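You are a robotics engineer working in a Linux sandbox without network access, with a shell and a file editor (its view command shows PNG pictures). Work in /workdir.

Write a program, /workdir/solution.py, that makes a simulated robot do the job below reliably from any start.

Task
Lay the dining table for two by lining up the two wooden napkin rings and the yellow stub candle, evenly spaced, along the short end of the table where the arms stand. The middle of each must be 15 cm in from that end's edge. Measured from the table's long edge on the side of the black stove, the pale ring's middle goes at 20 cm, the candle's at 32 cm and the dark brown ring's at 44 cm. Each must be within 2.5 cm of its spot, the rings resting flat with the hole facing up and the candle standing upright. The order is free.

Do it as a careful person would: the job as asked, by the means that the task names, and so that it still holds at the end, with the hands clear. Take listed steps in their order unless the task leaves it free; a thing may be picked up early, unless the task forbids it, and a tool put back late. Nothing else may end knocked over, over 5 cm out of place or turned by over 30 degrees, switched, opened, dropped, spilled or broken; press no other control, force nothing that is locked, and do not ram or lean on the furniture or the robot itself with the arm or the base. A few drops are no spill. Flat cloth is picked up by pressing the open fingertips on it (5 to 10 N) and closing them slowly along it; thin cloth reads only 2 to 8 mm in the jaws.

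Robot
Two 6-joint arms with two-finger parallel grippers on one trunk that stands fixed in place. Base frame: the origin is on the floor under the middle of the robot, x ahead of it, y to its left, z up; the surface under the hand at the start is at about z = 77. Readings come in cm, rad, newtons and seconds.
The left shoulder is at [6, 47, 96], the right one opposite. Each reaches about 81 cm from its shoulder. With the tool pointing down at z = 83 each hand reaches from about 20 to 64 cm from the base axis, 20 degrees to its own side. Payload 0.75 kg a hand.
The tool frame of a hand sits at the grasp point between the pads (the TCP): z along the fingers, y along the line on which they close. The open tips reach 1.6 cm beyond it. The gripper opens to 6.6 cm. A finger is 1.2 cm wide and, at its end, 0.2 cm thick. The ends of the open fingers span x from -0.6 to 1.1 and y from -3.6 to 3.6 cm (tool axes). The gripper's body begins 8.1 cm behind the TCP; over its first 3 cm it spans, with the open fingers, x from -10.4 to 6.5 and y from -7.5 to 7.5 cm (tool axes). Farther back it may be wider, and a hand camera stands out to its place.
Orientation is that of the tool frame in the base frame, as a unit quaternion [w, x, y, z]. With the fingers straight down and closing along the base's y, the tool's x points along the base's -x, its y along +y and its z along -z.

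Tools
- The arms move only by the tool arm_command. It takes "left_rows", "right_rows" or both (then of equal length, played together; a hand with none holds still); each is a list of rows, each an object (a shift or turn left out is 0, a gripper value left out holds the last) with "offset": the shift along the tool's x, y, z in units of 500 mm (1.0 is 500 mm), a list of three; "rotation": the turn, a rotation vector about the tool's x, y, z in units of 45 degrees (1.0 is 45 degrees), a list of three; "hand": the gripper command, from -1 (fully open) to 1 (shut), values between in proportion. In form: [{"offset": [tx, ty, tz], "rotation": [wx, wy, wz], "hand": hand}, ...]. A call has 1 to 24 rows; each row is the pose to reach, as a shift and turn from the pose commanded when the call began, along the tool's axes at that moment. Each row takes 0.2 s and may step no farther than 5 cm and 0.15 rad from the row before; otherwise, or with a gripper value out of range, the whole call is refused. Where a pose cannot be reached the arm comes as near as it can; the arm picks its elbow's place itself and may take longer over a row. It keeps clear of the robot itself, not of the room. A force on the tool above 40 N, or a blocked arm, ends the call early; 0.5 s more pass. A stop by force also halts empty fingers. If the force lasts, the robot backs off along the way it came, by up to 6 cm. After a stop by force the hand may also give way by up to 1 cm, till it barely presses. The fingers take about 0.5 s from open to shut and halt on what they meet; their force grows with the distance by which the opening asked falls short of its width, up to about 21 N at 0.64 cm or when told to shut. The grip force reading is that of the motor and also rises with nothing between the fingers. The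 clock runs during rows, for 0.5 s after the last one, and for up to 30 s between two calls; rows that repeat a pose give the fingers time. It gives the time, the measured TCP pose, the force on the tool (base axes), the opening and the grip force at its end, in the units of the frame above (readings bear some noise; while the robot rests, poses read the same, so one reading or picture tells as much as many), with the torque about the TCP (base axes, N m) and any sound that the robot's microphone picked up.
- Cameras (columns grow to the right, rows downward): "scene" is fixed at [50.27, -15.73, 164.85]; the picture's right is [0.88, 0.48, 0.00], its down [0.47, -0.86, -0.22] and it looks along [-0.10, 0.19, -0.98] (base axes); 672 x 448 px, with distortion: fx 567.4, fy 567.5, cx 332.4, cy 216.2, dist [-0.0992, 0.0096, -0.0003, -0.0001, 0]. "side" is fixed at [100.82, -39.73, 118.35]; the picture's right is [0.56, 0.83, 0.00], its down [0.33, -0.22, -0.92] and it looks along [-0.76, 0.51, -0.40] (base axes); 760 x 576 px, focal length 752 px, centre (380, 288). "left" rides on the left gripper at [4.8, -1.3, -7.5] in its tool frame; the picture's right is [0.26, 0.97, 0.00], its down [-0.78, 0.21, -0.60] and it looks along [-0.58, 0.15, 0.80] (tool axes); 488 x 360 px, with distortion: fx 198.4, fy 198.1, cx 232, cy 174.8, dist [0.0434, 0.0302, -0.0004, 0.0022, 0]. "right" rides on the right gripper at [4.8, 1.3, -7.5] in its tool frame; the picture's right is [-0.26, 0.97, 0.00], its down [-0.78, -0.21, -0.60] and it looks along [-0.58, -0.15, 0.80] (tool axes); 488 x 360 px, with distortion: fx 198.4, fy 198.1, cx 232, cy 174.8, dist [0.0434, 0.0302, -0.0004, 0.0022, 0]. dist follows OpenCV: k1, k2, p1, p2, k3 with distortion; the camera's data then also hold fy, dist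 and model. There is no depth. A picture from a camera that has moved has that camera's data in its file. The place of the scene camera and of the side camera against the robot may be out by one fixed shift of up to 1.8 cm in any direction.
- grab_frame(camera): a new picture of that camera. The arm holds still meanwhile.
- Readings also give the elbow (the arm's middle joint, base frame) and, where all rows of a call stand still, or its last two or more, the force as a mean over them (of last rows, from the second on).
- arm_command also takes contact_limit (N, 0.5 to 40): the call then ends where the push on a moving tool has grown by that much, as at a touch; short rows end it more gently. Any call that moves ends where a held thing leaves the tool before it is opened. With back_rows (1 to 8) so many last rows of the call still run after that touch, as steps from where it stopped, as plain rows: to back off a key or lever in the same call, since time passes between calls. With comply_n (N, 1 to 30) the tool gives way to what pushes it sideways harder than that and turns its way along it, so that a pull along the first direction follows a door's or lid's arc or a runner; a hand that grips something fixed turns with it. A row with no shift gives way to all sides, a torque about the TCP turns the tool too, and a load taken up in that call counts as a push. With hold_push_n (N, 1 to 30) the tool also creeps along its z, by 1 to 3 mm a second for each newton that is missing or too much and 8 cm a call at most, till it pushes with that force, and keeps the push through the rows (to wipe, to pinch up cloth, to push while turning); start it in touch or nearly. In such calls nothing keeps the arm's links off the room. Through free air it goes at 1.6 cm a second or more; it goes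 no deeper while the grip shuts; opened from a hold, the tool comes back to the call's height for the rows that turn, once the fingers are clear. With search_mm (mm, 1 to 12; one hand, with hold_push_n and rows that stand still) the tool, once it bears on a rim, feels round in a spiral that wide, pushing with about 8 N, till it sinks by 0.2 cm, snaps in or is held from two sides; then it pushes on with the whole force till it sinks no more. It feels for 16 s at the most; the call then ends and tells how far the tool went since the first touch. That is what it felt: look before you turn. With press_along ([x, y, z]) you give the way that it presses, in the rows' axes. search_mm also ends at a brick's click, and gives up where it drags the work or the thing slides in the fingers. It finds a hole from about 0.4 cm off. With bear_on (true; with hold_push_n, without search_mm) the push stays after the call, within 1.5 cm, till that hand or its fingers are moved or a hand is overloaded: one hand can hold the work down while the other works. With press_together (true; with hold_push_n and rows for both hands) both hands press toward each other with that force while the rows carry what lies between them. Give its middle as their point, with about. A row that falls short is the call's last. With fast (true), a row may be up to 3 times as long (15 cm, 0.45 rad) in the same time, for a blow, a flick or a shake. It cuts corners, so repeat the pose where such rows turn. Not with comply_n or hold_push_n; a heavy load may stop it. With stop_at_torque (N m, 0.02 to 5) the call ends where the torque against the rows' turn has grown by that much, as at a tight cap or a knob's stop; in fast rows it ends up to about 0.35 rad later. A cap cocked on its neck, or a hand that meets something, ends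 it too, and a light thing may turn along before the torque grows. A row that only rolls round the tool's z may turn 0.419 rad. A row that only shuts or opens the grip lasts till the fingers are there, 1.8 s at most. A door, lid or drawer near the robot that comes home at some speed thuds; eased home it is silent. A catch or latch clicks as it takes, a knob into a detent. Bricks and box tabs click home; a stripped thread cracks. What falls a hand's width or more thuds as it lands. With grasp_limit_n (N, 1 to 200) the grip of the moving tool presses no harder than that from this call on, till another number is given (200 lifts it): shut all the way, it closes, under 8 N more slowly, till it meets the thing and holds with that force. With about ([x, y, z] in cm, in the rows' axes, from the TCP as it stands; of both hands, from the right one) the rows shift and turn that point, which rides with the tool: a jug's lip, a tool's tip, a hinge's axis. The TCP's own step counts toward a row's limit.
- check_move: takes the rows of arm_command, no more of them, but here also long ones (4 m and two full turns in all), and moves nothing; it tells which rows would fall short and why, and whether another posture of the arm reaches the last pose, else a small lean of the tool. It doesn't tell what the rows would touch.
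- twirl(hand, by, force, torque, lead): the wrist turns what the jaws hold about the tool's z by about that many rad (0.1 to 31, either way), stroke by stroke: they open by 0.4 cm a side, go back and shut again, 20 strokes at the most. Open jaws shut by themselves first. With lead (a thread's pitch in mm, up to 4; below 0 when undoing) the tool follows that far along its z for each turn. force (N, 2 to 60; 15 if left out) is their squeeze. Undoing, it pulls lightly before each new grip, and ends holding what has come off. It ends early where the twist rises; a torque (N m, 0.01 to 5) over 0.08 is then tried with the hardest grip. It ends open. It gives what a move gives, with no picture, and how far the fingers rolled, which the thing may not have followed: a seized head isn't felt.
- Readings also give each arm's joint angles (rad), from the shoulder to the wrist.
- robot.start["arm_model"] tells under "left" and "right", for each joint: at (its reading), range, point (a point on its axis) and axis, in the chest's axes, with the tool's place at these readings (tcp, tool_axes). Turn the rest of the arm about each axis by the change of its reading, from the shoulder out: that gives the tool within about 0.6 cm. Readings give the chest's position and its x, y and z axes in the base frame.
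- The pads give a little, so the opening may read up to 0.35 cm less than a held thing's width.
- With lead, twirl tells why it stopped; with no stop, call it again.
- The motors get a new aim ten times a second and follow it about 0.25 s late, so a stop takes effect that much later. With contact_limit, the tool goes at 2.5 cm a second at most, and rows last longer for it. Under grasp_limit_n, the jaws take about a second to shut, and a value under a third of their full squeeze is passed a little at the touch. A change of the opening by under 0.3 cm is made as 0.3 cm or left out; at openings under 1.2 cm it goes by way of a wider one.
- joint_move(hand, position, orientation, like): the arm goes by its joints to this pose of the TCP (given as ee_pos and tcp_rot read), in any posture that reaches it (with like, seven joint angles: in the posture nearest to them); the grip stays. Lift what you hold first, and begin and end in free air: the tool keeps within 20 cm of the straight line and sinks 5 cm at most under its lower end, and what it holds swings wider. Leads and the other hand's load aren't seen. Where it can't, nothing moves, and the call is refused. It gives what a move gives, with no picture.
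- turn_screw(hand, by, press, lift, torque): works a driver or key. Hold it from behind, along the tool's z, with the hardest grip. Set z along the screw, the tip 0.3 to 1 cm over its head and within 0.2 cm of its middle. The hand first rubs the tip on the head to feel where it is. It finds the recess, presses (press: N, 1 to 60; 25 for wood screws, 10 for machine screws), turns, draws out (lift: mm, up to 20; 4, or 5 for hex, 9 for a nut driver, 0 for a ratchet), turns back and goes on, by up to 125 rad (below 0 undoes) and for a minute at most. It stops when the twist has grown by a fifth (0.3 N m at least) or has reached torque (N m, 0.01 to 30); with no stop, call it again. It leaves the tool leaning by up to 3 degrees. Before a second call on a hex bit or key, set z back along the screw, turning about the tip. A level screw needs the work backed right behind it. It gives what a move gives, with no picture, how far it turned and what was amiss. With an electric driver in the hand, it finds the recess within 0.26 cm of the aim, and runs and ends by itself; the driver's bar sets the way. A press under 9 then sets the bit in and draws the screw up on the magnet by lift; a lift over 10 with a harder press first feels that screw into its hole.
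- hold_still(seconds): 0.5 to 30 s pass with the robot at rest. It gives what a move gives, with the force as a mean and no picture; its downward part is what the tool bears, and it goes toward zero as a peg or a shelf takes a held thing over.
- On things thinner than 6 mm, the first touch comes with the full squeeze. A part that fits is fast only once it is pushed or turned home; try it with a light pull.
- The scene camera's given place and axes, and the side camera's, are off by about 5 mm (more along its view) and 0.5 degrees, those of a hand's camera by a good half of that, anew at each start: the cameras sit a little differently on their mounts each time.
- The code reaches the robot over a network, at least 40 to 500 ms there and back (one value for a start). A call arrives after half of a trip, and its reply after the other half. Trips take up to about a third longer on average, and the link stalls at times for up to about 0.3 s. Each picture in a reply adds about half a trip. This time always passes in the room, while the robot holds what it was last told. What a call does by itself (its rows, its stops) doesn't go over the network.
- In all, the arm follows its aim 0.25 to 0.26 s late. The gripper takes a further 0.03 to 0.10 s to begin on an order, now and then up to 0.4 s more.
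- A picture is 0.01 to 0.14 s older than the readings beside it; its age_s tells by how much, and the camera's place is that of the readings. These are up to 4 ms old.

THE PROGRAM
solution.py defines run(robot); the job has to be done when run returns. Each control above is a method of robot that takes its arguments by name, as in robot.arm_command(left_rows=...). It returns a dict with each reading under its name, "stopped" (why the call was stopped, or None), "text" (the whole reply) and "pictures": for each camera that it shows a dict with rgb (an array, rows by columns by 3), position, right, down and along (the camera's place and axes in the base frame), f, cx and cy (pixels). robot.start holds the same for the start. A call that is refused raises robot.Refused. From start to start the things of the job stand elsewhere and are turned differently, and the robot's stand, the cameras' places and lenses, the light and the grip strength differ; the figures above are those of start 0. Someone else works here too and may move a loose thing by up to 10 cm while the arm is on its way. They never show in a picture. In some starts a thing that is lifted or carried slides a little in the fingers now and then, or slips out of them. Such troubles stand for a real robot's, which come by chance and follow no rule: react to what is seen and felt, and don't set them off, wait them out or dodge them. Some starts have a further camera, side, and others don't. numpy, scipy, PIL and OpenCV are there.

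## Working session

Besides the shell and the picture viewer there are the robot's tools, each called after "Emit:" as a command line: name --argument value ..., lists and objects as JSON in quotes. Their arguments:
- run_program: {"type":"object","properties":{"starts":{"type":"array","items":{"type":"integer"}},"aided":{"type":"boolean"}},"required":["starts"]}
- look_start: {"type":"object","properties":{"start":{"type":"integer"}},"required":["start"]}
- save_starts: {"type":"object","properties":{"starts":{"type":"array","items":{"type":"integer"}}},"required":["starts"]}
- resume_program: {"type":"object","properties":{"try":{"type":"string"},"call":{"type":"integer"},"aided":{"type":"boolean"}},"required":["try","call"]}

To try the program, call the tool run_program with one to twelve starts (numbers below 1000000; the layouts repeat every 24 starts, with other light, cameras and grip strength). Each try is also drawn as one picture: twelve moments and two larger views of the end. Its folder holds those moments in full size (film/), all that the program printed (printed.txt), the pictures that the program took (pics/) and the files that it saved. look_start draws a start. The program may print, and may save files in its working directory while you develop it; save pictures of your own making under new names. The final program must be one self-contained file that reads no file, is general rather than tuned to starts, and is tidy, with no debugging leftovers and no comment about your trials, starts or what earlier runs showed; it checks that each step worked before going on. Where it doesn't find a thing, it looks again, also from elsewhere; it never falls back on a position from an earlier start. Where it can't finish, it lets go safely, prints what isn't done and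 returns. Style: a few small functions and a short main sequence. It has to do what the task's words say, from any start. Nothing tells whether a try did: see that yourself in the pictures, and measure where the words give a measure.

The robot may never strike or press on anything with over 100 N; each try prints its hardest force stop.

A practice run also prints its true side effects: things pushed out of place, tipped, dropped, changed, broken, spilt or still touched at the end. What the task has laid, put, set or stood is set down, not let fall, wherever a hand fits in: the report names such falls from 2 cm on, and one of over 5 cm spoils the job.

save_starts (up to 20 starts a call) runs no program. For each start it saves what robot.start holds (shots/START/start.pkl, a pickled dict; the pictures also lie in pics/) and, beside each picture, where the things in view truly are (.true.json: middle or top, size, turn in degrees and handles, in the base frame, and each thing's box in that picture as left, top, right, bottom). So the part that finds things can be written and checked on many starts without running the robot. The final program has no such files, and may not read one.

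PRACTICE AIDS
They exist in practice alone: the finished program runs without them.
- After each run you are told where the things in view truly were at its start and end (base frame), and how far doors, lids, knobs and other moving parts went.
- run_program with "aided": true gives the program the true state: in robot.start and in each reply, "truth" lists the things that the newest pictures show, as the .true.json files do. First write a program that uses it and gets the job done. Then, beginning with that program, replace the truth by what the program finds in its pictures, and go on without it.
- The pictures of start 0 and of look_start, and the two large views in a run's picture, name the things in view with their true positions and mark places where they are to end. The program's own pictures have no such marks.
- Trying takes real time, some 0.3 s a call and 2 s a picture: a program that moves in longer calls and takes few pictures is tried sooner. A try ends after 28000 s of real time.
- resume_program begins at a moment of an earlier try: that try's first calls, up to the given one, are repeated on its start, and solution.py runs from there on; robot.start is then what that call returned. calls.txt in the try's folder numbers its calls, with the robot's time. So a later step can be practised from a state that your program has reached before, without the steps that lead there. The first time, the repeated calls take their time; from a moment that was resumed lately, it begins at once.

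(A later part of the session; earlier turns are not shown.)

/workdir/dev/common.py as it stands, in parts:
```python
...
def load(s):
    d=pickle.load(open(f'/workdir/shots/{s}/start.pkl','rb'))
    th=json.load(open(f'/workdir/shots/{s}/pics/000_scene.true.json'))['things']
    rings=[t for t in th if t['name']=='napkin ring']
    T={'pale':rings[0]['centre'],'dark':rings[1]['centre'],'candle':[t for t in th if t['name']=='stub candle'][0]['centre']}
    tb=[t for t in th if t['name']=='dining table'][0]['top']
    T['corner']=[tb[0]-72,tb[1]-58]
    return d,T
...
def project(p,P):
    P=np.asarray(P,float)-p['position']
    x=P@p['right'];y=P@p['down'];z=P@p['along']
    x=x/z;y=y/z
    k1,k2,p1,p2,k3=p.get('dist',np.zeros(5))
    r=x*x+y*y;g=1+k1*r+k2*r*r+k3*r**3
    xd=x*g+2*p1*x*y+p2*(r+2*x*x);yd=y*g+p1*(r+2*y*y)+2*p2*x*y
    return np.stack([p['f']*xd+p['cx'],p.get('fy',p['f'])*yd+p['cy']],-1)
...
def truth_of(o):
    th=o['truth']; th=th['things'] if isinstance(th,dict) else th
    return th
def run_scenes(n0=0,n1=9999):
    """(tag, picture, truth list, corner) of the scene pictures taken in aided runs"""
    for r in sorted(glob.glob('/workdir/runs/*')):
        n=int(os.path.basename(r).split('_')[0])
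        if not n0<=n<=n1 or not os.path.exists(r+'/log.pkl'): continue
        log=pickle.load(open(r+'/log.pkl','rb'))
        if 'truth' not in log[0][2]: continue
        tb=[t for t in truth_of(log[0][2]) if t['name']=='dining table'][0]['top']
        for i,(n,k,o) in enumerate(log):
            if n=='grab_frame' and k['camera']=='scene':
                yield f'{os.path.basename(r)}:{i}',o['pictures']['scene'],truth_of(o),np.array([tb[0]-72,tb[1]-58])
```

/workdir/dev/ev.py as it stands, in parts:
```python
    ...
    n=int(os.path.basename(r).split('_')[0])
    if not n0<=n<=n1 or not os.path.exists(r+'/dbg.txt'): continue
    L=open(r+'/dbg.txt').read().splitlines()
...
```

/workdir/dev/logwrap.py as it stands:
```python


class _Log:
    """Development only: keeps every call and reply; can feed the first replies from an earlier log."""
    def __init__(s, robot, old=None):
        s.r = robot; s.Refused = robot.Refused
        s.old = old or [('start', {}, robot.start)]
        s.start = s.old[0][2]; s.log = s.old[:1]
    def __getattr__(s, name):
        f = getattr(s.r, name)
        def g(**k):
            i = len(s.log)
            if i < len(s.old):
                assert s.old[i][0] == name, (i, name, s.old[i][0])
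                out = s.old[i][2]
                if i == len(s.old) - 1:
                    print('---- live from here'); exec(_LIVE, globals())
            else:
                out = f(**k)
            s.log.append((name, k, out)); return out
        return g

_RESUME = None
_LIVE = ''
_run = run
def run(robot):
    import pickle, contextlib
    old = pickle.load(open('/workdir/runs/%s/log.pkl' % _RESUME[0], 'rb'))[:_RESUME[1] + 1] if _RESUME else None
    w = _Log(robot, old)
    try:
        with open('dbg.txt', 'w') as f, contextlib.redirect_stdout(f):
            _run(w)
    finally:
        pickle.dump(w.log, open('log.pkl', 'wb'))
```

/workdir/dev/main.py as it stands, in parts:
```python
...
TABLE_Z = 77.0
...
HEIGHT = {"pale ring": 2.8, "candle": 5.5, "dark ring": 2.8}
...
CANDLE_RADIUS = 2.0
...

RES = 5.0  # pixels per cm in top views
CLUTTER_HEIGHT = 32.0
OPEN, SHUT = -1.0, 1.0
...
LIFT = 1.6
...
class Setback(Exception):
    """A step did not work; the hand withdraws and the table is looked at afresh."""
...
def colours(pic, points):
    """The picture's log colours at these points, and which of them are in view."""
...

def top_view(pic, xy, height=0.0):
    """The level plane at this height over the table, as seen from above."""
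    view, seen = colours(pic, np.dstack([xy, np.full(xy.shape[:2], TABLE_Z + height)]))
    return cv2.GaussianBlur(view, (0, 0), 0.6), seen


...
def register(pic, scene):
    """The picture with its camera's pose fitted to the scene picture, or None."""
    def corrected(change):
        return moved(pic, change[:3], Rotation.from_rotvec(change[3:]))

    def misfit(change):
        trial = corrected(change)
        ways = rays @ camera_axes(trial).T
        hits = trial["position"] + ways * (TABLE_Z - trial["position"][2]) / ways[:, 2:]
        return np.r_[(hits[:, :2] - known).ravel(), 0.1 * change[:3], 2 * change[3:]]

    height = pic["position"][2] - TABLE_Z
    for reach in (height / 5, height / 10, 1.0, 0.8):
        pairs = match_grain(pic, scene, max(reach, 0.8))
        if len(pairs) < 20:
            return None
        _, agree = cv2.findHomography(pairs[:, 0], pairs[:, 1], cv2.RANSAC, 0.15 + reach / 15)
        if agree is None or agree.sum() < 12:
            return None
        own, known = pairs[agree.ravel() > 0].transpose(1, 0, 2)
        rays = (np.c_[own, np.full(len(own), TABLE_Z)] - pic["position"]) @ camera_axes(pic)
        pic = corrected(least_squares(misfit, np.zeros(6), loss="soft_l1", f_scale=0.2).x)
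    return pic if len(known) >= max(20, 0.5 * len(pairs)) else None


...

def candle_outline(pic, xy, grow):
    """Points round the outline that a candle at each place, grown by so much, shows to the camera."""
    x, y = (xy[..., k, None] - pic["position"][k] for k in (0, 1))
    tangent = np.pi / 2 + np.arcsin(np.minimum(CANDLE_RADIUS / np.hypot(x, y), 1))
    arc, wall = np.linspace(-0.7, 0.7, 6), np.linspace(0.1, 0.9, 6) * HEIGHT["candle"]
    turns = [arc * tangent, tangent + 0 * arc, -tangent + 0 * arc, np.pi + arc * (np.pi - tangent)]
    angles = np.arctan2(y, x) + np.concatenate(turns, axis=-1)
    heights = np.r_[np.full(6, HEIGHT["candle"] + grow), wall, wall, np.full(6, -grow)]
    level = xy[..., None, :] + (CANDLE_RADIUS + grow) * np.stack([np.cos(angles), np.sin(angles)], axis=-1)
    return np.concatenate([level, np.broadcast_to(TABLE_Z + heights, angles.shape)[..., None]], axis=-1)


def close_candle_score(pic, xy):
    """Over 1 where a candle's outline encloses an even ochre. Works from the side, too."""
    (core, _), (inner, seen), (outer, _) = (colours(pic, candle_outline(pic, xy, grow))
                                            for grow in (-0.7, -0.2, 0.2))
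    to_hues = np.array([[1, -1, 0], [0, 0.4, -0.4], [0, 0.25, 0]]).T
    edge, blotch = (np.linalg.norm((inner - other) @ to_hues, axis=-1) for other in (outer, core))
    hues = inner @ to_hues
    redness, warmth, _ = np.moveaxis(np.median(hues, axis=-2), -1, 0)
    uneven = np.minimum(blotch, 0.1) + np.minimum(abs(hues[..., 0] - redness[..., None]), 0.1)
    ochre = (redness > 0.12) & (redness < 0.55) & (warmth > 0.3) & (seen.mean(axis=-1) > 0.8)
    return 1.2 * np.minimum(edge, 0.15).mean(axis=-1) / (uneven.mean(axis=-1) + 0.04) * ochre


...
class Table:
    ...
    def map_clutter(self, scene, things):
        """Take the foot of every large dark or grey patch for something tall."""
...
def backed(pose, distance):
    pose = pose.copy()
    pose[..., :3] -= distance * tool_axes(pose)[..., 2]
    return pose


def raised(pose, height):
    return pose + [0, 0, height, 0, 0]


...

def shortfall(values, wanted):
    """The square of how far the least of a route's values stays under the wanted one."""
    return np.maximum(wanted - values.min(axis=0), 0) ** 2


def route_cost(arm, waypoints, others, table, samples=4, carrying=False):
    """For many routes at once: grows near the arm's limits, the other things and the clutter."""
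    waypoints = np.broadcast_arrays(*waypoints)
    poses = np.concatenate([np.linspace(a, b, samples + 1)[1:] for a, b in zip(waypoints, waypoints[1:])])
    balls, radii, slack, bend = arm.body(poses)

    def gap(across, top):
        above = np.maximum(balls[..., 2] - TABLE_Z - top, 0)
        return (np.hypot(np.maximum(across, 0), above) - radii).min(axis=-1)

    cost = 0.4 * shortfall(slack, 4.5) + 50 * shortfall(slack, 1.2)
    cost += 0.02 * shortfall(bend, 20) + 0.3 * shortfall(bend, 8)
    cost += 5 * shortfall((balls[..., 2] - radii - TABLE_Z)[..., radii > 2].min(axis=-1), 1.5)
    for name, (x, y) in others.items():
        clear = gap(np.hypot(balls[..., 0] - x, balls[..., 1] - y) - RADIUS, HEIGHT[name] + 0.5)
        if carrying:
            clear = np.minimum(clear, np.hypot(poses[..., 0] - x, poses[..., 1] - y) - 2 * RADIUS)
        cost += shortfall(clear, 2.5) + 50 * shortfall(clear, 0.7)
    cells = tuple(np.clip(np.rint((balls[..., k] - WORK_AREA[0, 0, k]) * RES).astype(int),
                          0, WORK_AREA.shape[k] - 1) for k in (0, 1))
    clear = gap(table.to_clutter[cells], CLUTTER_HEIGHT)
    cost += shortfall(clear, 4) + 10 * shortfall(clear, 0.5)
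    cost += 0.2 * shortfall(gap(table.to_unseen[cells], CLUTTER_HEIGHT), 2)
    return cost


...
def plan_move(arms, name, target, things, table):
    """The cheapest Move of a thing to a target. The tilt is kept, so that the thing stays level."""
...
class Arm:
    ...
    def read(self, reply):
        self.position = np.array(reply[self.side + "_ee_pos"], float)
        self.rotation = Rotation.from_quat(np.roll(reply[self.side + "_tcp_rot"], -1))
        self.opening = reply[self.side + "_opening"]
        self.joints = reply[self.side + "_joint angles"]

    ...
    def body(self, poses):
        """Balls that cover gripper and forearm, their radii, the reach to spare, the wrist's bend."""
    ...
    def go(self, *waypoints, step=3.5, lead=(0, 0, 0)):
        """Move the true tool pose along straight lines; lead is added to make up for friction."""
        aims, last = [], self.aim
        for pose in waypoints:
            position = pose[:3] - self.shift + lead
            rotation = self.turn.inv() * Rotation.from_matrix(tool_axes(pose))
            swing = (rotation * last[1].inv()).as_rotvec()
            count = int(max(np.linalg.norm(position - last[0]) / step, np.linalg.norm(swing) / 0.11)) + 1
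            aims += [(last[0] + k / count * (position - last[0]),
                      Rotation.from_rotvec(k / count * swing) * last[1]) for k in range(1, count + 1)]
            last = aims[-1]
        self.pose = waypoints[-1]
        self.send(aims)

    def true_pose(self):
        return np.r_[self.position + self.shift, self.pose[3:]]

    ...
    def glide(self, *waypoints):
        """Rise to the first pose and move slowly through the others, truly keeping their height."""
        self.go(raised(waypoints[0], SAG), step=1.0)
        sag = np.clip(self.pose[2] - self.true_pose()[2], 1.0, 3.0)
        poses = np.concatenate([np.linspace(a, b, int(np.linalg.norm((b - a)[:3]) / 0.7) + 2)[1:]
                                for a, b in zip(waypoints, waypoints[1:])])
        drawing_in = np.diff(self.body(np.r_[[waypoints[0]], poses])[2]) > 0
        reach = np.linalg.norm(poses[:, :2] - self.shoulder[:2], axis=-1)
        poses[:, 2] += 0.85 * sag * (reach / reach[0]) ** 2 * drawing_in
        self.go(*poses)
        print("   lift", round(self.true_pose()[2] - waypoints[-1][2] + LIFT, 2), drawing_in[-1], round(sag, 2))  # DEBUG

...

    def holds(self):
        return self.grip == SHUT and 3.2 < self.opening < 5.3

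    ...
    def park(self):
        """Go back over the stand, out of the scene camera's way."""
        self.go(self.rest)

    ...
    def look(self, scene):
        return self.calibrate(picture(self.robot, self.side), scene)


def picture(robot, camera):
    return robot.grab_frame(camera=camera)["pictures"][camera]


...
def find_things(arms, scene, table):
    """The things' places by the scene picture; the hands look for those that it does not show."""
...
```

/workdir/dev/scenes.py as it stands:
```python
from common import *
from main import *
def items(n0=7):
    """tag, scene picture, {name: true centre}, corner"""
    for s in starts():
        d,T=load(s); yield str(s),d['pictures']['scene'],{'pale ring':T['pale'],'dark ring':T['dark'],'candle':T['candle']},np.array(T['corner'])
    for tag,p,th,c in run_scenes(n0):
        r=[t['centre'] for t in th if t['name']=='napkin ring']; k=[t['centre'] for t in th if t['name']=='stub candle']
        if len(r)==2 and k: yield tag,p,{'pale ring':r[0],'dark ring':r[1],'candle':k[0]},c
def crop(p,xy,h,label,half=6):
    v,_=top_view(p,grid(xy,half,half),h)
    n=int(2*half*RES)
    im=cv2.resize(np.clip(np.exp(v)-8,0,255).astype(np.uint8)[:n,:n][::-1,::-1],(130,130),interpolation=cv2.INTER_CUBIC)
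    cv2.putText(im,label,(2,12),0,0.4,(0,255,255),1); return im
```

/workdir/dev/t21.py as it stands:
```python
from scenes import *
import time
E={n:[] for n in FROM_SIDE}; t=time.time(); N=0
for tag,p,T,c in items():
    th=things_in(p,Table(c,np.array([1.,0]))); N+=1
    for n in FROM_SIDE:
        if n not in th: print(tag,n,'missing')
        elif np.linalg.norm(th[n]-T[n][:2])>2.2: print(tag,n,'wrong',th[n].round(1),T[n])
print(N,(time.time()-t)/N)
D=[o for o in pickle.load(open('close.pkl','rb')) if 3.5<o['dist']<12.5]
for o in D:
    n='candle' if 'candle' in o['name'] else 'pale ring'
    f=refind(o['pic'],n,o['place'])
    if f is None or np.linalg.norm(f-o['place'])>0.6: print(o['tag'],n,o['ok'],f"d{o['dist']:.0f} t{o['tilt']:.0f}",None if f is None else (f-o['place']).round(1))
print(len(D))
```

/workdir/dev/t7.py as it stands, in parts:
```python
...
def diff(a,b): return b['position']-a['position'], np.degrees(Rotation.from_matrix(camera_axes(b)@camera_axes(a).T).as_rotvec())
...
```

Emit:
run_program --starts '[1,4,6,10,12,13,14,16,18,19,20,21]' --aided true

```text
start 1: the program ran to its end; ended at 153 s after 84 calls; force stops 0; side effects: none; picture: runs/012_start1/film.png
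truly, at the start (base frame, cm): napkin ring middle [55.1, -0.5, 78.4], turned 111.0 degrees; dining table top [100.0, 23.0, 77.0], turned 90.0 degrees; stub candle middle [44.2, 8.8, 79.7], turned -14.0 degrees; napkin ring middle [61.8, -9.5, 78.4], turned 30.0 degrees; gas button middle [41.0, 41.0, 107.7], slid to -0.0 (shut 0.0, open 0.4); gas cylinder middle [41.0, 38.0, 90.7], turned 0.0 degrees; soda maker middle [41.0, 43.5, 92.0], turned -180.0 degrees; soda maker seal middle [41.0, 48.3, 102.1], slid to 0.0 (shut 0.0, open 2.2)
truly, at the end (base frame, cm): napkin ring middle [42.9, -14.5, 78.4], turned 160.0 degrees; stub candle middle [42.8, -2.9, 79.7], turned -18.0 degrees; napkin ring middle [42.9, 8.8, 78.4], turned 51.0 degrees; gas button middle [41.0, 41.0, 107.7], slid to -0.0 (shut 0.0, open 0.4); gas cylinder middle [41.0, 38.0, 90.7], turned 0.0 degrees; soda maker middle [41.0, 43.5, 92.0], turned -180.0 degrees; soda maker seal middle [41.0, 48.3, 102.1], slid to 0.0 (shut 0.0, open 2.2)
truly, parts that move: gas button slides from 0 (shut) to 4 (open) mm: -0 at the start, -0 to -0 on the way, -0 at the end; soda maker seal slides from 0 (shut) to 22 (open) mm: 0 at the start, 0 to 0 on the way, 0 at the end

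start 4: the program ran to its end; ended at 128 s after 76 calls; force stops 0; side effects: none; picture: runs/012_start4/film.png
truly, at the start (base frame, cm): napkin ring middle [49.5, 2.7, 78.4], turned 94.0 degrees; dining table top [100.0, 23.0, 77.0], turned 90.0 degrees; stub candle middle [45.4, 9.1, 79.7], turned -11.0 degrees; napkin ring middle [56.3, -5.1, 78.4], turned -15.0 degrees; gas cylinder middle [41.0, 38.0, 90.7], turned 0.0 degrees; gas button middle [41.0, 41.0, 107.7], slid to -0.0 (shut 0.0, open 0.4); soda maker middle [41.0, 43.5, 92.0], turned -180.0 degrees; soda maker seal middle [41.0, 48.3, 102.1], slid to 0.0 (shut 0.0, open 2.2); soda flask middle [57.0, 41.0, 87.0], turned 90.0 degrees
truly, at the end (base frame, cm): napkin ring middle [43.0, -14.5, 78.4], turned 116.0 degrees; dining table top [100.0, 23.0, 77.0], turned 90.0 degrees; stub candle middle [42.8, -2.4, 79.7], turned -20.0 degrees; napkin ring middle [42.8, 9.2, 78.4], turned -31.0 degrees; gas button middle [41.0, 41.0, 107.7], slid to -0.0 (shut 0.0, open 0.4); gas cylinder middle [41.0, 38.0, 90.7], turned 0.0 degrees; soda maker middle [41.0, 43.5, 92.0], turned -180.0 degrees; soda maker seal middle [41.0, 48.3, 102.1], slid to 0.0 (shut 0.0, open 2.2)
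truly, parts that move: gas button slides from 0 (shut) to 4 (open) mm: -0 at the start, -0 to -0 on the way, -0 at the end; soda maker seal slides from 0 (shut) to 22 (open) mm: 0 at the start, 0 to 0 on the way, 0 at the end

start 6: the program ran to its end; ended at 119 s after 68 calls; force stops 0; side effects: none; picture: runs/012_start6/film.png
truly, at the start (base frame, cm): napkin ring middle [42.6, 10.1, 78.4], turned 176.0 degrees; dining table top [100.0, 23.0, 77.0], turned 90.0 degrees; stub candle middle [54.7, 18.6, 79.7], turned 161.0 degrees; napkin ring middle [50.4, 6.3, 78.4], turned -65.0 degrees; gas button middle [41.0, 41.0, 107.7], slid to -0.0 (shut 0.0, open 0.4); soda maker middle [41.0, 43.5, 92.0], turned -180.0 degrees; gas cylinder middle [41.0, 38.0, 90.7], turned 0.0 degrees; soda flask middle [57.0, 41.0, 87.0], turned 90.0 degrees
truly, at the end (base frame, cm): napkin ring middle [44.0, -14.0, 78.4], turned 151.0 degrees; stub candle middle [44.0, -2.5, 79.7], turned 99.0 degrees; napkin ring middle [43.9, 9.8, 78.4], turned -79.0 degrees; gas button middle [41.0, 41.0, 107.7], slid to -0.0 (shut 0.0, open 0.4); gas cylinder middle [41.0, 38.0, 90.7], turned 0.0 degrees; soda maker middle [41.0, 43.5, 92.0], turned -180.0 degrees
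truly, parts that move: gas button slides from 0 (shut) to 4 (open) mm: -0 at the start, -0 to -0 on the way, -0 at the end; soda maker seal slides from 0 (shut) to 22 (open) mm: 0 at the start, 0 to 0 on the way, 0 at the end

start 10: the program ran to its end; ended at 115 s after 69 calls; force stops 0; side effects: none; picture: runs/012_start10/film.png
truly, at the start (base frame, cm): napkin ring middle [46.9, 6.0, 78.4], turned 122.0 degrees; dining table top [100.0, 23.0, 77.0], turned 90.0 degrees; stub candle middle [48.4, 21.9, 79.7], turned -101.0 degrees; napkin ring middle [56.7, -3.9, 78.4], turned -89.0 degrees; gas button middle [41.0, 41.0, 107.7], slid to -0.0 (shut 0.0, open 0.4); soda maker middle [41.0, 43.5, 92.0], turned -180.0 degrees; gas cylinder middle [41.0, 38.0, 90.7], turned 0.0 degrees; soda maker seal middle [41.0, 48.3, 102.1], slid to 0.0 (shut 0.0, open 2.2); soda flask middle [57.0, 41.0, 87.0], turned 90.0 degrees
truly, at the end (base frame, cm): napkin ring middle [43.5, -13.8, 78.4], turned 75.0 degrees; stub candle middle [43.4, -2.6, 79.7], turned -162.0 degrees; napkin ring middle [42.9, 9.4, 78.4], turned -73.0 degrees; gas button middle [41.0, 41.0, 107.7], slid to -0.0 (shut 0.0, open 0.4); gas cylinder middle [41.0, 38.0, 90.7], turned 0.0 degrees; soda maker middle [41.0, 43.5, 92.0], turned -180.0 degrees; soda maker seal middle [41.0, 48.3, 102.1], slid to 0.0 (shut 0.0, open 2.2)
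truly, parts that move: gas button slides from 0 (shut) to 4 (open) mm: -0 at the start, -0 to -0 on the way, -0 at the end; soda maker seal slides from 0 (shut) to 22 (open) mm: 0 at the start, 0 to 0 on the way, 0 at the end

start 12: the program ran to its end; ended at 102 s after 67 calls; force stops 0; side effects: none; picture: runs/012_start12/film.png
truly, at the start (base frame, cm): napkin ring middle [41.1, -3.6, 78.4], turned -149.0 degrees; dining table top [100.0, 18.0, 77.0], turned 90.0 degrees; stub candle middle [46.8, 5.7, 79.7], turned 81.0 degrees; napkin ring middle [56.2, -7.4, 78.4], turned 149.0 degrees; gas cylinder middle [41.0, 33.0, 90.7], turned 0.0 degrees; soda maker middle [41.0, 38.5, 92.0], turned -180.0 degrees; gas button middle [41.0, 36.0, 107.7], slid to -0.0 (shut 0.0, open 0.4); soda maker seal middle [41.0, 43.3, 102.1], slid to 0.0 (shut 0.0, open 2.2); soda flask middle [57.0, 36.0, 87.0], turned 90.0 degrees
truly, at the end (base frame, cm): napkin ring middle [43.2, -19.1, 78.4], turned -174.0 degrees; stub candle middle [43.1, -7.8, 79.7], turned 71.0 degrees; napkin ring middle [43.2, 4.8, 78.4], turned 165.0 degrees; gas button middle [41.0, 36.0, 107.7], slid to -0.0 (shut 0.0, open 0.4); soda maker middle [41.0, 38.5, 92.0], turned -180.0 degrees; gas cylinder middle [41.0, 33.0, 90.7], turned 0.0 degrees; soda maker seal middle [41.0, 43.3, 102.1], slid to 0.0 (shut 0.0, open 2.2)
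truly, parts that move: gas button slides from 0 (shut) to 4 (open) mm: -0 at the start, -0 to -0 on the way, -0 at the end; soda maker seal slides from 0 (shut) to 22 (open) mm: 0 at the start, 0 to 0 on the way, 0 at the end

start 13: the program ran to its end; ended at 150 s after 77 calls; force stops 0; side effects: none; picture: runs/012_start13/film.png
truly, at the start (base frame, cm): napkin ring middle [43.6, 7.4, 78.4], turned 85.0 degrees; dining table top [100.0, 23.0, 77.0], turned 90.0 degrees; stub candle middle [59.5, 14.0, 79.7], turned 164.0 degrees; napkin ring middle [55.1, 3.7, 78.4], turned 136.0 degrees; gas button middle [41.0, 41.0, 107.7], slid to -0.0 (shut 0.0, open 0.4); gas cylinder middle [41.0, 38.0, 90.7], turned 0.0 degrees; soda maker middle [41.0, 43.5, 92.0], turned -180.0 degrees; soda maker seal middle [41.0, 48.3, 102.1], slid to 0.0 (shut 0.0, open 2.2); soda flask middle [57.0, 41.0, 87.0], turned 90.0 degrees
truly, at the end (base frame, cm): napkin ring middle [42.7, -13.7, 78.4], turned 33.0 degrees; stub candle middle [43.0, -2.8, 79.7], turned 113.0 degrees; napkin ring middle [43.3, 8.8, 78.4], turned 129.0 degrees; gas button middle [41.0, 41.0, 107.7], slid to -0.0 (shut 0.0, open 0.4); gas cylinder middle [41.0, 38.0, 90.7], turned 0.0 degrees; soda maker middle [41.0, 43.5, 92.0], turned -180.0 degrees; soda maker seal middle [41.0, 48.3, 102.1], slid to 0.0 (shut 0.0, open 2.2)
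truly, parts that move: gas button slides from 0 (shut) to 4 (open) mm: -0 at the start, -0 to -0 on the way, -0 at the end; soda maker seal slides from 0 (shut) to 22 (open) mm: 0 at the start, 0 to 0 on the way, 0 at the end

start 14: the program ran to its end; ended at 126 s after 70 calls; force stops 0; side effects: none; picture: runs/012_start14/film.png
truly, at the start (base frame, cm): napkin ring middle [46.2, 6.7, 78.4], turned -50.0 degrees; dining table top [100.0, 23.0, 77.0], turned 90.0 degrees; stub candle middle [55.1, 10.8, 79.7], turned -179.0 degrees; napkin ring middle [53.9, -3.6, 78.4], turned 134.0 degrees; gas button middle [41.0, 41.0, 107.7], slid to -0.0 (shut 0.0, open 0.4); gas cylinder middle [41.0, 38.0, 90.7], turned 0.0 degrees; soda maker middle [41.0, 43.5, 92.0], turned -180.0 degrees; soda maker seal middle [41.0, 48.3, 102.1], slid to 0.0 (shut 0.0, open 2.2); soda flask middle [57.0, 41.0, 87.0], turned 90.0 degrees
truly, at the end (base frame, cm): napkin ring middle [42.6, -13.9, 78.4], turned -101.0 degrees; stub candle middle [42.8, -2.6, 79.7], turned 162.0 degrees; napkin ring middle [42.7, 9.4, 78.4], turned 148.0 degrees; gas button middle [41.0, 41.0, 107.7], slid to -0.0 (shut 0.0, open 0.4); gas cylinder middle [41.0, 38.0, 90.7], turned 0.0 degrees; soda maker middle [41.0, 43.5, 92.0], turned -180.0 degrees; soda maker seal middle [41.0, 48.3, 102.1], slid to 0.0 (shut 0.0, open 2.2)
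truly, parts that move: gas button slides from 0 (shut) to 4 (open) mm: -0 at the start, -0 to -0 on the way, -0 at the end; soda maker seal slides from 0 (shut) to 22 (open) mm: 0 at the start, 0 to 0 on the way, 0 at the end

start 16: the program ran to its end; ended at 103 s after 66 calls; force stops 0; side effects: none; picture: runs/012_start16/film.png
truly, at the start (base frame, cm): napkin ring middle [44.8, -1.5, 78.4], turned -24.0 degrees; dining table top [100.0, 18.0, 77.0], turned 90.0 degrees; stub candle middle [43.2, 7.3, 79.7], turned 68.0 degrees; napkin ring middle [55.2, -13.0, 78.4], turned 68.0 degrees; gas cylinder middle [41.0, 33.0, 90.7], turned 0.0 degrees; soda maker middle [41.0, 38.5, 92.0], turned -180.0 degrees; gas button middle [41.0, 36.0, 107.7], slid to -0.0 (shut 0.0, open 0.4); soda maker seal middle [41.0, 43.3, 102.1], slid to 0.0 (shut 0.0, open 2.2); soda flask middle [57.0, 36.0, 87.0], turned 90.0 degrees
truly, at the end (base frame, cm): napkin ring middle [43.1, -18.4, 78.4], turned -49.0 degrees; dining table top [100.0, 18.0, 77.0], turned 90.0 degrees; stub candle middle [42.4, -6.7, 79.7], turned 81.0 degrees; napkin ring middle [43.1, 4.9, 78.4], turned 85.0 degrees; gas button middle [41.0, 36.0, 107.7], slid to -0.0 (shut 0.0, open 0.4); soda maker middle [41.0, 38.5, 92.0], turned -180.0 degrees; gas cylinder middle [41.0, 33.0, 90.7], turned 0.0 degrees; soda maker seal middle [41.0, 43.3, 102.1], slid to 0.0 (shut 0.0, open 2.2)
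truly, parts that move: gas button slides from 0 (shut) to 4 (open) mm: -0 at the start, -0 to -0 on the way, -0 at the end; soda maker seal slides from 0 (shut) to 22 (open) mm: 0 at the start, 0 to 0 on the way, 0 at the end

start 18: the program ran to its end; ended at 115 s after 74 calls; force stops 0; side effects: none; picture: runs/012_start18/film.png
truly, at the start (base frame, cm): napkin ring middle [45.3, -8.6, 78.4], turned -173.0 degrees; dining table top [100.0, 18.0, 77.0], turned 90.0 degrees; stub candle middle [54.6, -1.2, 79.7], turned -130.0 degrees; napkin ring middle [61.1, -13.8, 78.4], turned 5.0 degrees; gas cylinder middle [41.0, 33.0, 90.7], turned 0.0 degrees; gas button middle [41.0, 36.0, 107.7], slid to -0.0 (shut 0.0, open 0.4); soda maker middle [41.0, 38.5, 92.0], turned -180.0 degrees; soda flask middle [57.0, 36.0, 87.0], turned 90.0 degrees
truly, at the end (base frame, cm): napkin ring middle [43.6, -19.5, 78.4], turned -176.0 degrees; dining table top [100.0, 18.0, 77.0], turned 90.0 degrees; stub candle middle [42.7, -8.0, 79.7], turned -148.0 degrees; napkin ring middle [43.1, 4.7, 78.4], turned 26.0 degrees; gas button middle [41.0, 36.0, 107.7], slid to -0.0 (shut 0.0, open 0.4); soda maker middle [41.0, 38.5, 92.0], turned -180.0 degrees; gas cylinder middle [41.0, 33.0, 90.7], turned 0.0 degrees
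truly, parts that move: gas button slides from 0 (shut) to 4 (open) mm: -0 at the start, -0 to -0 on the way, -0 at the end

start 19: the program ran to its end; ended at 123 s after 76 calls; force stops 0; side effects: none; picture: runs/012_start19/film.png
truly, at the start (base frame, cm): napkin ring middle [51.7, 4.1, 78.4], turned -32.0 degrees; dining table top [100.0, 23.0, 77.0], turned 90.0 degrees; stub candle middle [61.7, 12.0, 79.7], turned 84.0 degrees; napkin ring middle [57.5, -8.4, 78.4], turned -43.0 degrees; gas cylinder middle [41.0, 38.0, 90.7], turned 0.0 degrees; gas button middle [41.0, 41.0, 107.7], slid to -0.0 (shut 0.0, open 0.4); soda maker middle [41.0, 43.5, 92.0], turned -180.0 degrees; soda maker seal middle [41.0, 48.3, 102.1], slid to 0.0 (shut 0.0, open 2.2); soda flask middle [57.0, 41.0, 87.0], turned 90.0 degrees
truly, at the end (base frame, cm): napkin ring middle [42.7, -14.5, 78.4], turned -70.0 degrees; stub candle middle [42.4, -2.8, 79.7], turned 32.0 degrees; napkin ring middle [42.5, 8.9, 78.4], turned -31.0 degrees; gas button middle [41.0, 41.0, 107.7], slid to -0.0 (shut 0.0, open 0.4); gas cylinder middle [41.0, 38.0, 90.7], turned 0.0 degrees; soda maker middle [41.0, 43.5, 92.0], turned -180.0 degrees; soda maker seal middle [41.0, 48.3, 102.1], slid to 0.0 (shut 0.0, open 2.2)
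truly, parts that move: gas button slides from 0 (shut) to 4 (open) mm: -0 at the start, -0 to -0 on the way, -0 at the end; soda maker seal slides from 0 (shut) to 22 (open) mm: 0 at the start, 0 to 0 on the way, 0 at the end

start 20: the program ran to its end; ended at 107 s after 69 calls; force stops 0; side effects: none; picture: runs/012_start20/film.png
truly, at the start (base frame, cm): napkin ring middle [47.5, -5.0, 78.4], turned 134.0 degrees; dining table top [100.0, 23.0, 77.0], turned 90.0 degrees; stub candle middle [45.4, 16.0, 79.7], turned 52.0 degrees; napkin ring middle [57.5, -8.8, 78.4], turned -98.0 degrees; gas button middle [41.0, 41.0, 107.7], slid to -0.0 (shut 0.0, open 0.4); gas cylinder middle [41.0, 38.0, 90.7], turned 0.0 degrees; soda maker middle [41.0, 43.5, 92.0], turned -180.0 degrees; soda maker seal middle [41.0, 48.3, 102.1], slid to 0.0 (shut 0.0, open 2.2); soda flask middle [57.0, 41.0, 87.0], turned 90.0 degrees
truly, at the end (base frame, cm): napkin ring middle [43.0, -14.6, 78.4], turned 130.0 degrees; dining table top [100.0, 23.0, 77.0], turned 90.0 degrees; stub candle middle [42.8, -2.7, 79.7], turned 47.0 degrees; napkin ring middle [42.9, 9.0, 78.4], turned -78.0 degrees; gas button middle [41.0, 41.0, 107.7], slid to -0.0 (shut 0.0, open 0.4); gas cylinder middle [41.0, 38.0, 90.7], turned 0.0 degrees; soda maker middle [41.0, 43.5, 92.0], turned -180.0 degrees; soda maker seal middle [41.0, 48.3, 102.1], slid to 0.0 (shut 0.0, open 2.2)
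truly, parts that move: gas button slides from 0 (shut) to 4 (open) mm: -0 at the start, -0 to -0 on the way, -0 at the end; soda maker seal slides from 0 (shut) to 22 (open) mm: 0 at the start, 0 to 0 on the way, 0 at the end

start 21: the program ran to its end; ended at 117 s after 78 calls; force stops 0; side effects: none; picture: runs/012_start21/film.png
truly, at the start (base frame, cm): napkin ring middle [43.3, -2.4, 78.4], turned -95.0 degrees; dining table top [100.0, 23.0, 77.0], turned 90.0 degrees; stub candle middle [60.6, 5.6, 79.7], turned -17.0 degrees; napkin ring middle [61.5, -6.5, 78.4], turned -36.0 degrees; gas cylinder middle [41.0, 38.0, 90.7], turned 0.0 degrees; soda maker middle [41.0, 43.5, 92.0], turned -180.0 degrees; soda flask middle [57.0, 41.0, 87.0], turned 90.0 degrees
truly, at the end (base frame, cm): napkin ring middle [42.6, -14.5, 78.4], turned -108.0 degrees; stub candle middle [42.3, -2.9, 79.7], turned -15.0 degrees; napkin ring middle [42.5, 8.1, 78.4], turned -32.0 degrees; gas cylinder middle [41.0, 38.0, 90.7], turned 0.0 degrees; soda maker middle [41.0, 43.5, 92.0], turned -180.0 degrees
```

```bash
cd /workdir/dev; cp main.py main_v2.py; python3 ev.py 12; ls ../runs/012_start1; head -c 600 ../runs/012_start1/printed.txt
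```

```text
012_start1 | Lc c0 t25 h1.7 d0.3 | Rp c2 t35 h1.8 d0.0 | Rd c1 t35 h1.6 d0.0 | Lc c0 t25 h1.7 d0.0 => [0.11, 0.41, 0.26]
012_start10 | Rp c1 t30 h1.7 nc d-0.4 | Rd c1 t35 h1.8 nc d0.3 | Lc c1 t25 h1.6 d0.3 => [0.8, 0.14, 0.47]
012_start12 | Rp c0 t10 h1.8 d0.2 | Lc c1 t30 h1.9 d0.2 | Rd c3 t25 h1.7 nc d0.4 => [0.67, 0.68, 0.41]
012_start13 | Rp c1 t30 h1.8 nc d0.5 | Ld c1 t30 NOREF !!dark ring is no longer where it was seen | Ld c0 t10 h1.8 d0.1 | Lc c1 t30 h1.7 d0.1 => [0.67, 0.66, 0.24]
012_start14 | Rp c2 t35 h1.8 d0.4 | Rd c1 t35 h1.9 d0.1 | Lc c0 t20 h1.8 d0.3 => [0.64, 0.18, 0.08]
012_start16 | Rp c0 t15 h1.8 nc d0.1 | Rc c1 t30 h1.7 nc d0.2 | Rd c2 t20 h1.6 nc d0.2 => [1.0, 0.45, 0.83]
012_start18 | Rp c0 t10 NOREF !!pale ring is no longer where it was seen | Rp c0 t20 h1.7 nc d-0.1 | Rd c1 t25 h1.6 nc d0.1 | Rc c1 t30 h1.5 d-0.1 => [0.86, 0.46, 0.41]
012_start19 | Rp c3 t40 NOREF !!pale ring is no longer where it was seen | Rp c0 t25 h1.8 nc d1.6 | Rd c1 t35 h1.9 nc d0.3 | Lc c1 t35 h2.0 d-0.0 => [0.1, 0.17, 0.22]
012_start20 | Rp c0 t15 h1.7 nc d0.1 | Rd c1 t35 h1.8 d0.2 | Lc c5 t20 h1.6 d-0.0 => [0.29, 0.11, 0.22]
012_start21 | Rp c0 t15 NOREF !!pale ring is no longer where it was seen | Rp c0 t20 h1.7 nc d0.1 | Rd c1 t40 h1.9 nc d0.3 | Lc c2 t40 h1.6 d-0.1 => [0.08, 0.77, 0.23]
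012_start4 | Rp c3 t30 h1.7 nc d0.6 | Lc c0 t20 h1.8 d-0.1 | Ld c8 t45 NOREF !!dark ring is no longer where it was seen | Rd c32 t30 h1.7 d0.3 => [0.42, 0.13, 0.25]
012_start6 | Rp c2 t35 h1.7 nc d-0.2 | Ld c0 t15 h1.9 nc d0.0 | Lc c1 t25 h1.6 d0.2 => [0.91, 0.73, 0.94]
calls.txt
dbg.txt
film
film.png
log.pkl
pics
printed.txt
solution.py
```

```bash
cd /workdir/dev; cat > score.py <<'EOF'
from common import *
import sys,re
n0=int(sys.argv[1]); n1=int(sys.argv[2]) if len(sys.argv)>2 else 9999
A=[];B=[]
for r in sorted(glob.glob('/workdir/runs/*')):
    n=int(os.path.basename(r).split('_')[0])
    if not n0<=n<=n1 or not os.path.exists(r+'/log.pkl'): continue
    log=pickle.load(open(r+'/log.pkl','rb'))
    if 'truth' not in log[0][2]: continue
    tb=[t for t in truth_of(log[0][2]) if t['name']=='dining table'][0]['top']; c=np.array([tb[0]-72,tb[1]-58])
    o=[o for n,k,o in log if n=='grab_frame' and k['camera']=='scene'][-1]; th=truth_of(o)
    rings=[t['centre'][:2] for t in th if t['name']=='napkin ring']; cd=[t['centre'][:2] for t in th if t['name']=='stub candle']
    T=np.array([rings[0],cd[0],rings[1]])-c-[[15,20],[15,32],[15,44]]
    L=open(r+'/dbg.txt').read().splitlines()
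    w=[float(x) for x in re.findall(r'-?\d+\.?\d*(?:e-?\d+)?',[l for l in L if l.startswith('corner')][0])]; cm=np.array(w[:2]); inw=np.array(w[2:]); lf=np.array([-inw[1],inw[0]])
    l=[l for l in L if l.startswith('things')][-1]; m=eval(l[7:l.index('} {')+1])
    if len(m)<3: continue
    M=np.array([m['pale ring'],m['candle'],m['dark ring']])-cm-15*inw-np.outer([20,32,44],lf)
    A.append(M);B.append(T-M)
    print(os.path.basename(r),'true',np.linalg.norm(T,axis=1).round(1),'bias',(T-M).mean(0).round(2),'cam',o['pictures']['scene']['position'].round())
A=np.array(A);B=np.array(B)
print('placement mean',A.mean(0).round(2).tolist(),'sd',A.std(0).round(2).tolist()); print('bias mean',B.mean(0).round(2).tolist(),'sd',B.std(0).round(2).tolist())
EOF
python3 score.py 9
```

```text
Traceback (most recent call last):
  File "/workdir/dev/score.py", line 18, in <module>
    M=np.array([m['pale ring'],m['candle'],m['dark ring']])-cm-15*inw-np.outer([20,32,44],lf)
      ~~~~~~~~~~~~~~~~~~~~~~~~~~~~~~~~~~~~~~~~~~~~~~~~~~~~~~~~^~~~~~~
ValueError: operands could not be broadcast together with shapes (3,2) (3,) 
```

```bash
cd /workdir/dev; sed -i "s|w=\[float(x) for x in re.findall(.*\[0\])\];|w=[float(x) for x in [l for l in L if l.startswith('corner')][0][6:].replace('[',' ').replace(']',' ').split()];|" score.py; python3 score.py 9
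```

```text
009_start11 true [0.6 0.2 0.1] bias [-0.21  0.39] cam [ 49.  -4. 166.]
009_start15 true [0.3 0.4 0.3] bias [-0.27  0.33] cam [ 60.   3. 165.]
009_start26 true [0.9 0.6 0.9] bias [-0.13  0.49] cam [ 58.  -3. 168.]
009_start28 true [0.2 0.3 0.1] bias [-0.31  0.08] cam [ 35. -13. 163.]
009_start3 true [0.8 0.8 0.3] bias [-0.14  0.59] cam [ 57.   3. 201.]
009_start46 true [1.1 0.1 0.5] bias [-0.12  0.33] cam [  5.  -6. 192.]
009_start5 true [1.2 0.4 1.1] bias [-0.02  0.67] cam [ 56.  14. 161.]
010_start8 true [ 0.4  1.7 15.6] bias [-6.51 -8.93] cam [ 58. -16. 166.]
011_start8 true [1.  0.4 1.3] bias [-0.44 -0.07] cam [ 58. -16. 166.]
011_start9 true [0.7 0.2 0.4] bias [-0.15  0.44] cam [ 46. -12. 165.]
012_start1 true [0.5 0.2 0.2] bias [-0.25  0.32] cam [ 54.   9. 166.]
012_start10 true [1.3 0.6 0.4] bias [-0.01  0.49] cam [ 25.   2. 167.]
012_start12 true [0.9 0.2 0.8] bias [-0.21  0.36] cam [ 56.  -8. 163.]
012_start13 true [1.3 0.2 0.4] bias [-0.04  0.49] cam [ 61.  10. 165.]
012_start14 true [1.2 0.4 0.5] bias [-0.24  0.36] cam [ 52.   5. 163.]
012_start16 true [1.6 1.4 0.9] bias [-0.2   0.53] cam [ 36.   2. 166.]
012_start18 true [0.8 0.3 0.7] bias [-0.1   0.36] cam [ 61. -22. 164.]
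012_start19 true [0.6 0.6 0.5] bias [-0.33  0.21] cam [ 52.  13. 166.]
012_start20 true [0.4 0.4 0.1] bias [-0.25  0.17] cam [ 42.  -6. 166.]
012_start21 true [0.6 0.7 1. ] bias [-0.37  0.13] cam [ 36.  12. 167.]
012_start4 true [0.5 0.6 0.3] bias [-0.37  0.27] cam [ 63.  -1. 196.]
012_start6 true [1.4 1.1 1.2] bias [0.13 0.82] cam [ 61.   4. 163.]
placement mean [[0.23, 0.2], [1.08, 1.1], [0.87, -0.12]] sd [[0.38, 0.34], [3.92, 5.28], [3.39, 0.54]]
bias mean [[-0.22, 0.49], [-1.06, -0.87], [-0.17, 0.22]] sd [[0.14, 0.15], [3.74, 5.65], [0.21, 0.3]]
```

```bash
cd /workdir/dev; python3 - <<'EOF'
s=open('main.py').read()
def rep(a,b,new):
    global s
    i=s.index(a); j=s.index(b,i) if b else len(s)
    s=s[:i]+new+s[j:]
rep('def candle_outline(','    to_hues','''def candle_outline(pic, middles, axis, grow):
    """Points round the outline that candles with these middles, grown by so much, show to the camera."""
    view = (middles - pic["position"])[..., None, :]
    along = view @ axis[:, None]
    distance = np.linalg.norm(view - along * axis, axis=-1, keepdims=True)
    away = (view - along * axis) / distance
    tangent = np.pi / 2 + np.arcsin(np.minimum(CANDLE_RADIUS / distance, 1))
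    arc, ones = np.linspace(-0.75, 0.75, 6)[:, None], np.ones((6, 1))
    angles = np.concatenate([arc * tangent, ones * tangent, -ones * tangent, np.pi + arc * (np.pi - tangent)], axis=-2)
    outward = np.cos(angles) * away + np.sin(angles) * np.cross(axis, away)
    endward = np.r_[-ones, arc, arc, ones] * np.sign(along) * axis
    return middles[..., None, :] + (CANDLE_RADIUS + grow) * outward + (HEIGHT["candle"] / 2 + grow) * endward


def outline_score(pic, xy, heading=None):
    """Over 1 where the outline of a candle, standing or lying along a heading, encloses an even ochre."""
    axis = UP if heading is None else np.r_[np.cos(heading), np.sin(heading), 0]
    middles = lifted(xy, HEIGHT["candle"] / 2 if heading is None else CANDLE_RADIUS)
    (core, _), (inner, seen), (outer, _) = (colours(pic, candle_outline(pic, middles, axis, grow))
                                            for grow in (-0.7, -0.2, 0.2))
''')
s=s.replace("close_candle_score","outline_score")
s=s.replace('''def top_view(pic, xy, height=0.0):''','''def lifted(xy, height):
    return np.concatenate([xy, np.full_like(xy[..., :1], TABLE_Z + height)], axis=-1)


def top_view(pic, xy, height=0.0):''').replace("colours(pic, np.dstack([xy, np.full(xy.shape[:2], TABLE_Z + height)]))","colours(pic, lifted(xy, height))")
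s=s.replace("np.c_[own, np.full(len(own), TABLE_Z)]","lifted(own, 0)")
s=s.replace("RES = 5.0 ","UP = np.array([0.0, 0.0, 1.0])\nRES = 5.0 ")
s=s.replace('''        for pose in waypoints:
            position = pose[:3] - self.shift + lead''','''        for pose in in_steps((self.pose, *waypoints), lambda way: abs(way[3]) / 0.5):
            position = pose[:3] - self.shift + lead''')
s=s.replace('''def shortfall(''','''def in_steps(waypoints, steps):
    """Poses along the lines between waypoints; steps tells how many a given way needs."""
    return np.concatenate([np.linspace(a, b, int(steps(b - a)) + 2)[1:] for a, b in zip(waypoints, waypoints[1:])])


def shortfall(''')
s=s.replace('''    waypoints = np.broadcast_arrays(*waypoints)
    poses = np.concatenate([np.linspace(a, b, samples + 1)[1:] for a, b in zip(waypoints, waypoints[1:])])
''','''    poses = in_steps(np.broadcast_arrays(*waypoints), lambda way: samples - 1)
''')
rep('        poses = np.concatenate([np.linspace(a, b, int(np.linalg.norm((b - a)[:3])','    def holds','''        poses = in_steps(waypoints, lambda way: np.linalg.norm(way * [1, 1, 1, 6, 6]) / 0.7)
        elbow_heights = self.body(np.r_[[waypoints[0]], poses])[0][:, -1, 2]
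        reach = np.linalg.norm(poses[:, :2] - self.shoulder[:2], axis=-1)
        poses[:, 2] += 0.85 * sag * (reach / reach[0]) ** 2 * (np.diff(elbow_heights) > 0)
        self.go(*poses)
        print("   lift", round(self.true_pose()[2] - waypoints[-1][2] + LIFT, 2), round(sag, 2))  # DEBUG

    def lower(self, pose):
        """Go down to a pose in short steps; stop sooner where the table takes the held thing."""
        lead = np.clip((pose - self.true_pose())[:3], -0.8, 0.8) * [0.7, 0.7, 0]
        for height in (0.4, -0.5, -1.2):
            self.go(raised(pose, height), step=0.8, lead=lead)
            above = self.true_pose()[2] - pose[2]
            if above < 0.1 or above - height > 1.5:
                break
        print("   down", round(above, 1))  # DEBUG

''')
open('main.py','w').write(s)
EOF
python3 t21.py | tail -32 | grep candle
cat > exp_topple.py <<'EOF'


def topple(robot, arms, table, direction):
    """Practice only: push the candle over."""
    scene = picture(robot, "scene")
    things = find_things(arms, scene, table)
    table.map_clutter(scene, things)
    move = plan_move(arms, "candle", things["candle"] + 0.1, things, table)
    arm, way = move.arm, np.r_[np.cos(direction), np.sin(direction), 0, 0, 0]
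    tip = backed(move.pick, 0.8); tip[2] = TABLE_Z + 4.7 + 1.3 * np.cos(tip[4])
    arm.grip = SHUT
    arm.go(raised(tip - 5 * way, 12)); arm.look(scene)
    arm.go(raised(tip - 5 * way, -0.4), step=2)
    arm.go(tip + 1.5 * way, step=1.5)
    arm.go(raised(arm.pose, 12)); arm.grip = OPEN; arm.park()
    print("toppled towards", np.degrees(direction).round())


_lay = lay_table
def lay_table(robot, arms, table):
    rng = np.random.default_rng(int(abs(robot.start["left_ee_pos"][0]) * 1000))
    topple(robot, arms, table, rng.uniform(-np.pi, np.pi))
    if _ONLY:
        picture(robot, "scene")
        raise Setback("experiment over")
    return _lay(robot, arms, table)
EOF
(cat main.py; echo "_ONLY = True"; cat exp_topple.py logwrap.py) > ../solution.py
```

```text
009_start8:83 candle missing
start15:44 candle True d9 t50 [ 1.  -0.1]
start15:46 candle False d5 t50 None
start17:25 candle True d10 t57 [ 1.2 -0.1]
start26:52 candle True d12 t56 [0.5 0.4]
start26:62 candle False d7 t54 [0.7 0.4]
start26:79 candle True d12 t9 None
start26:108 candle True d11 t10 None
start28:11 candle True d11 t30 None
start28:14 candle False d8 t30 None
start28:78 candle True d12 t35 None
start7:15 candle False d10 t27 None
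```

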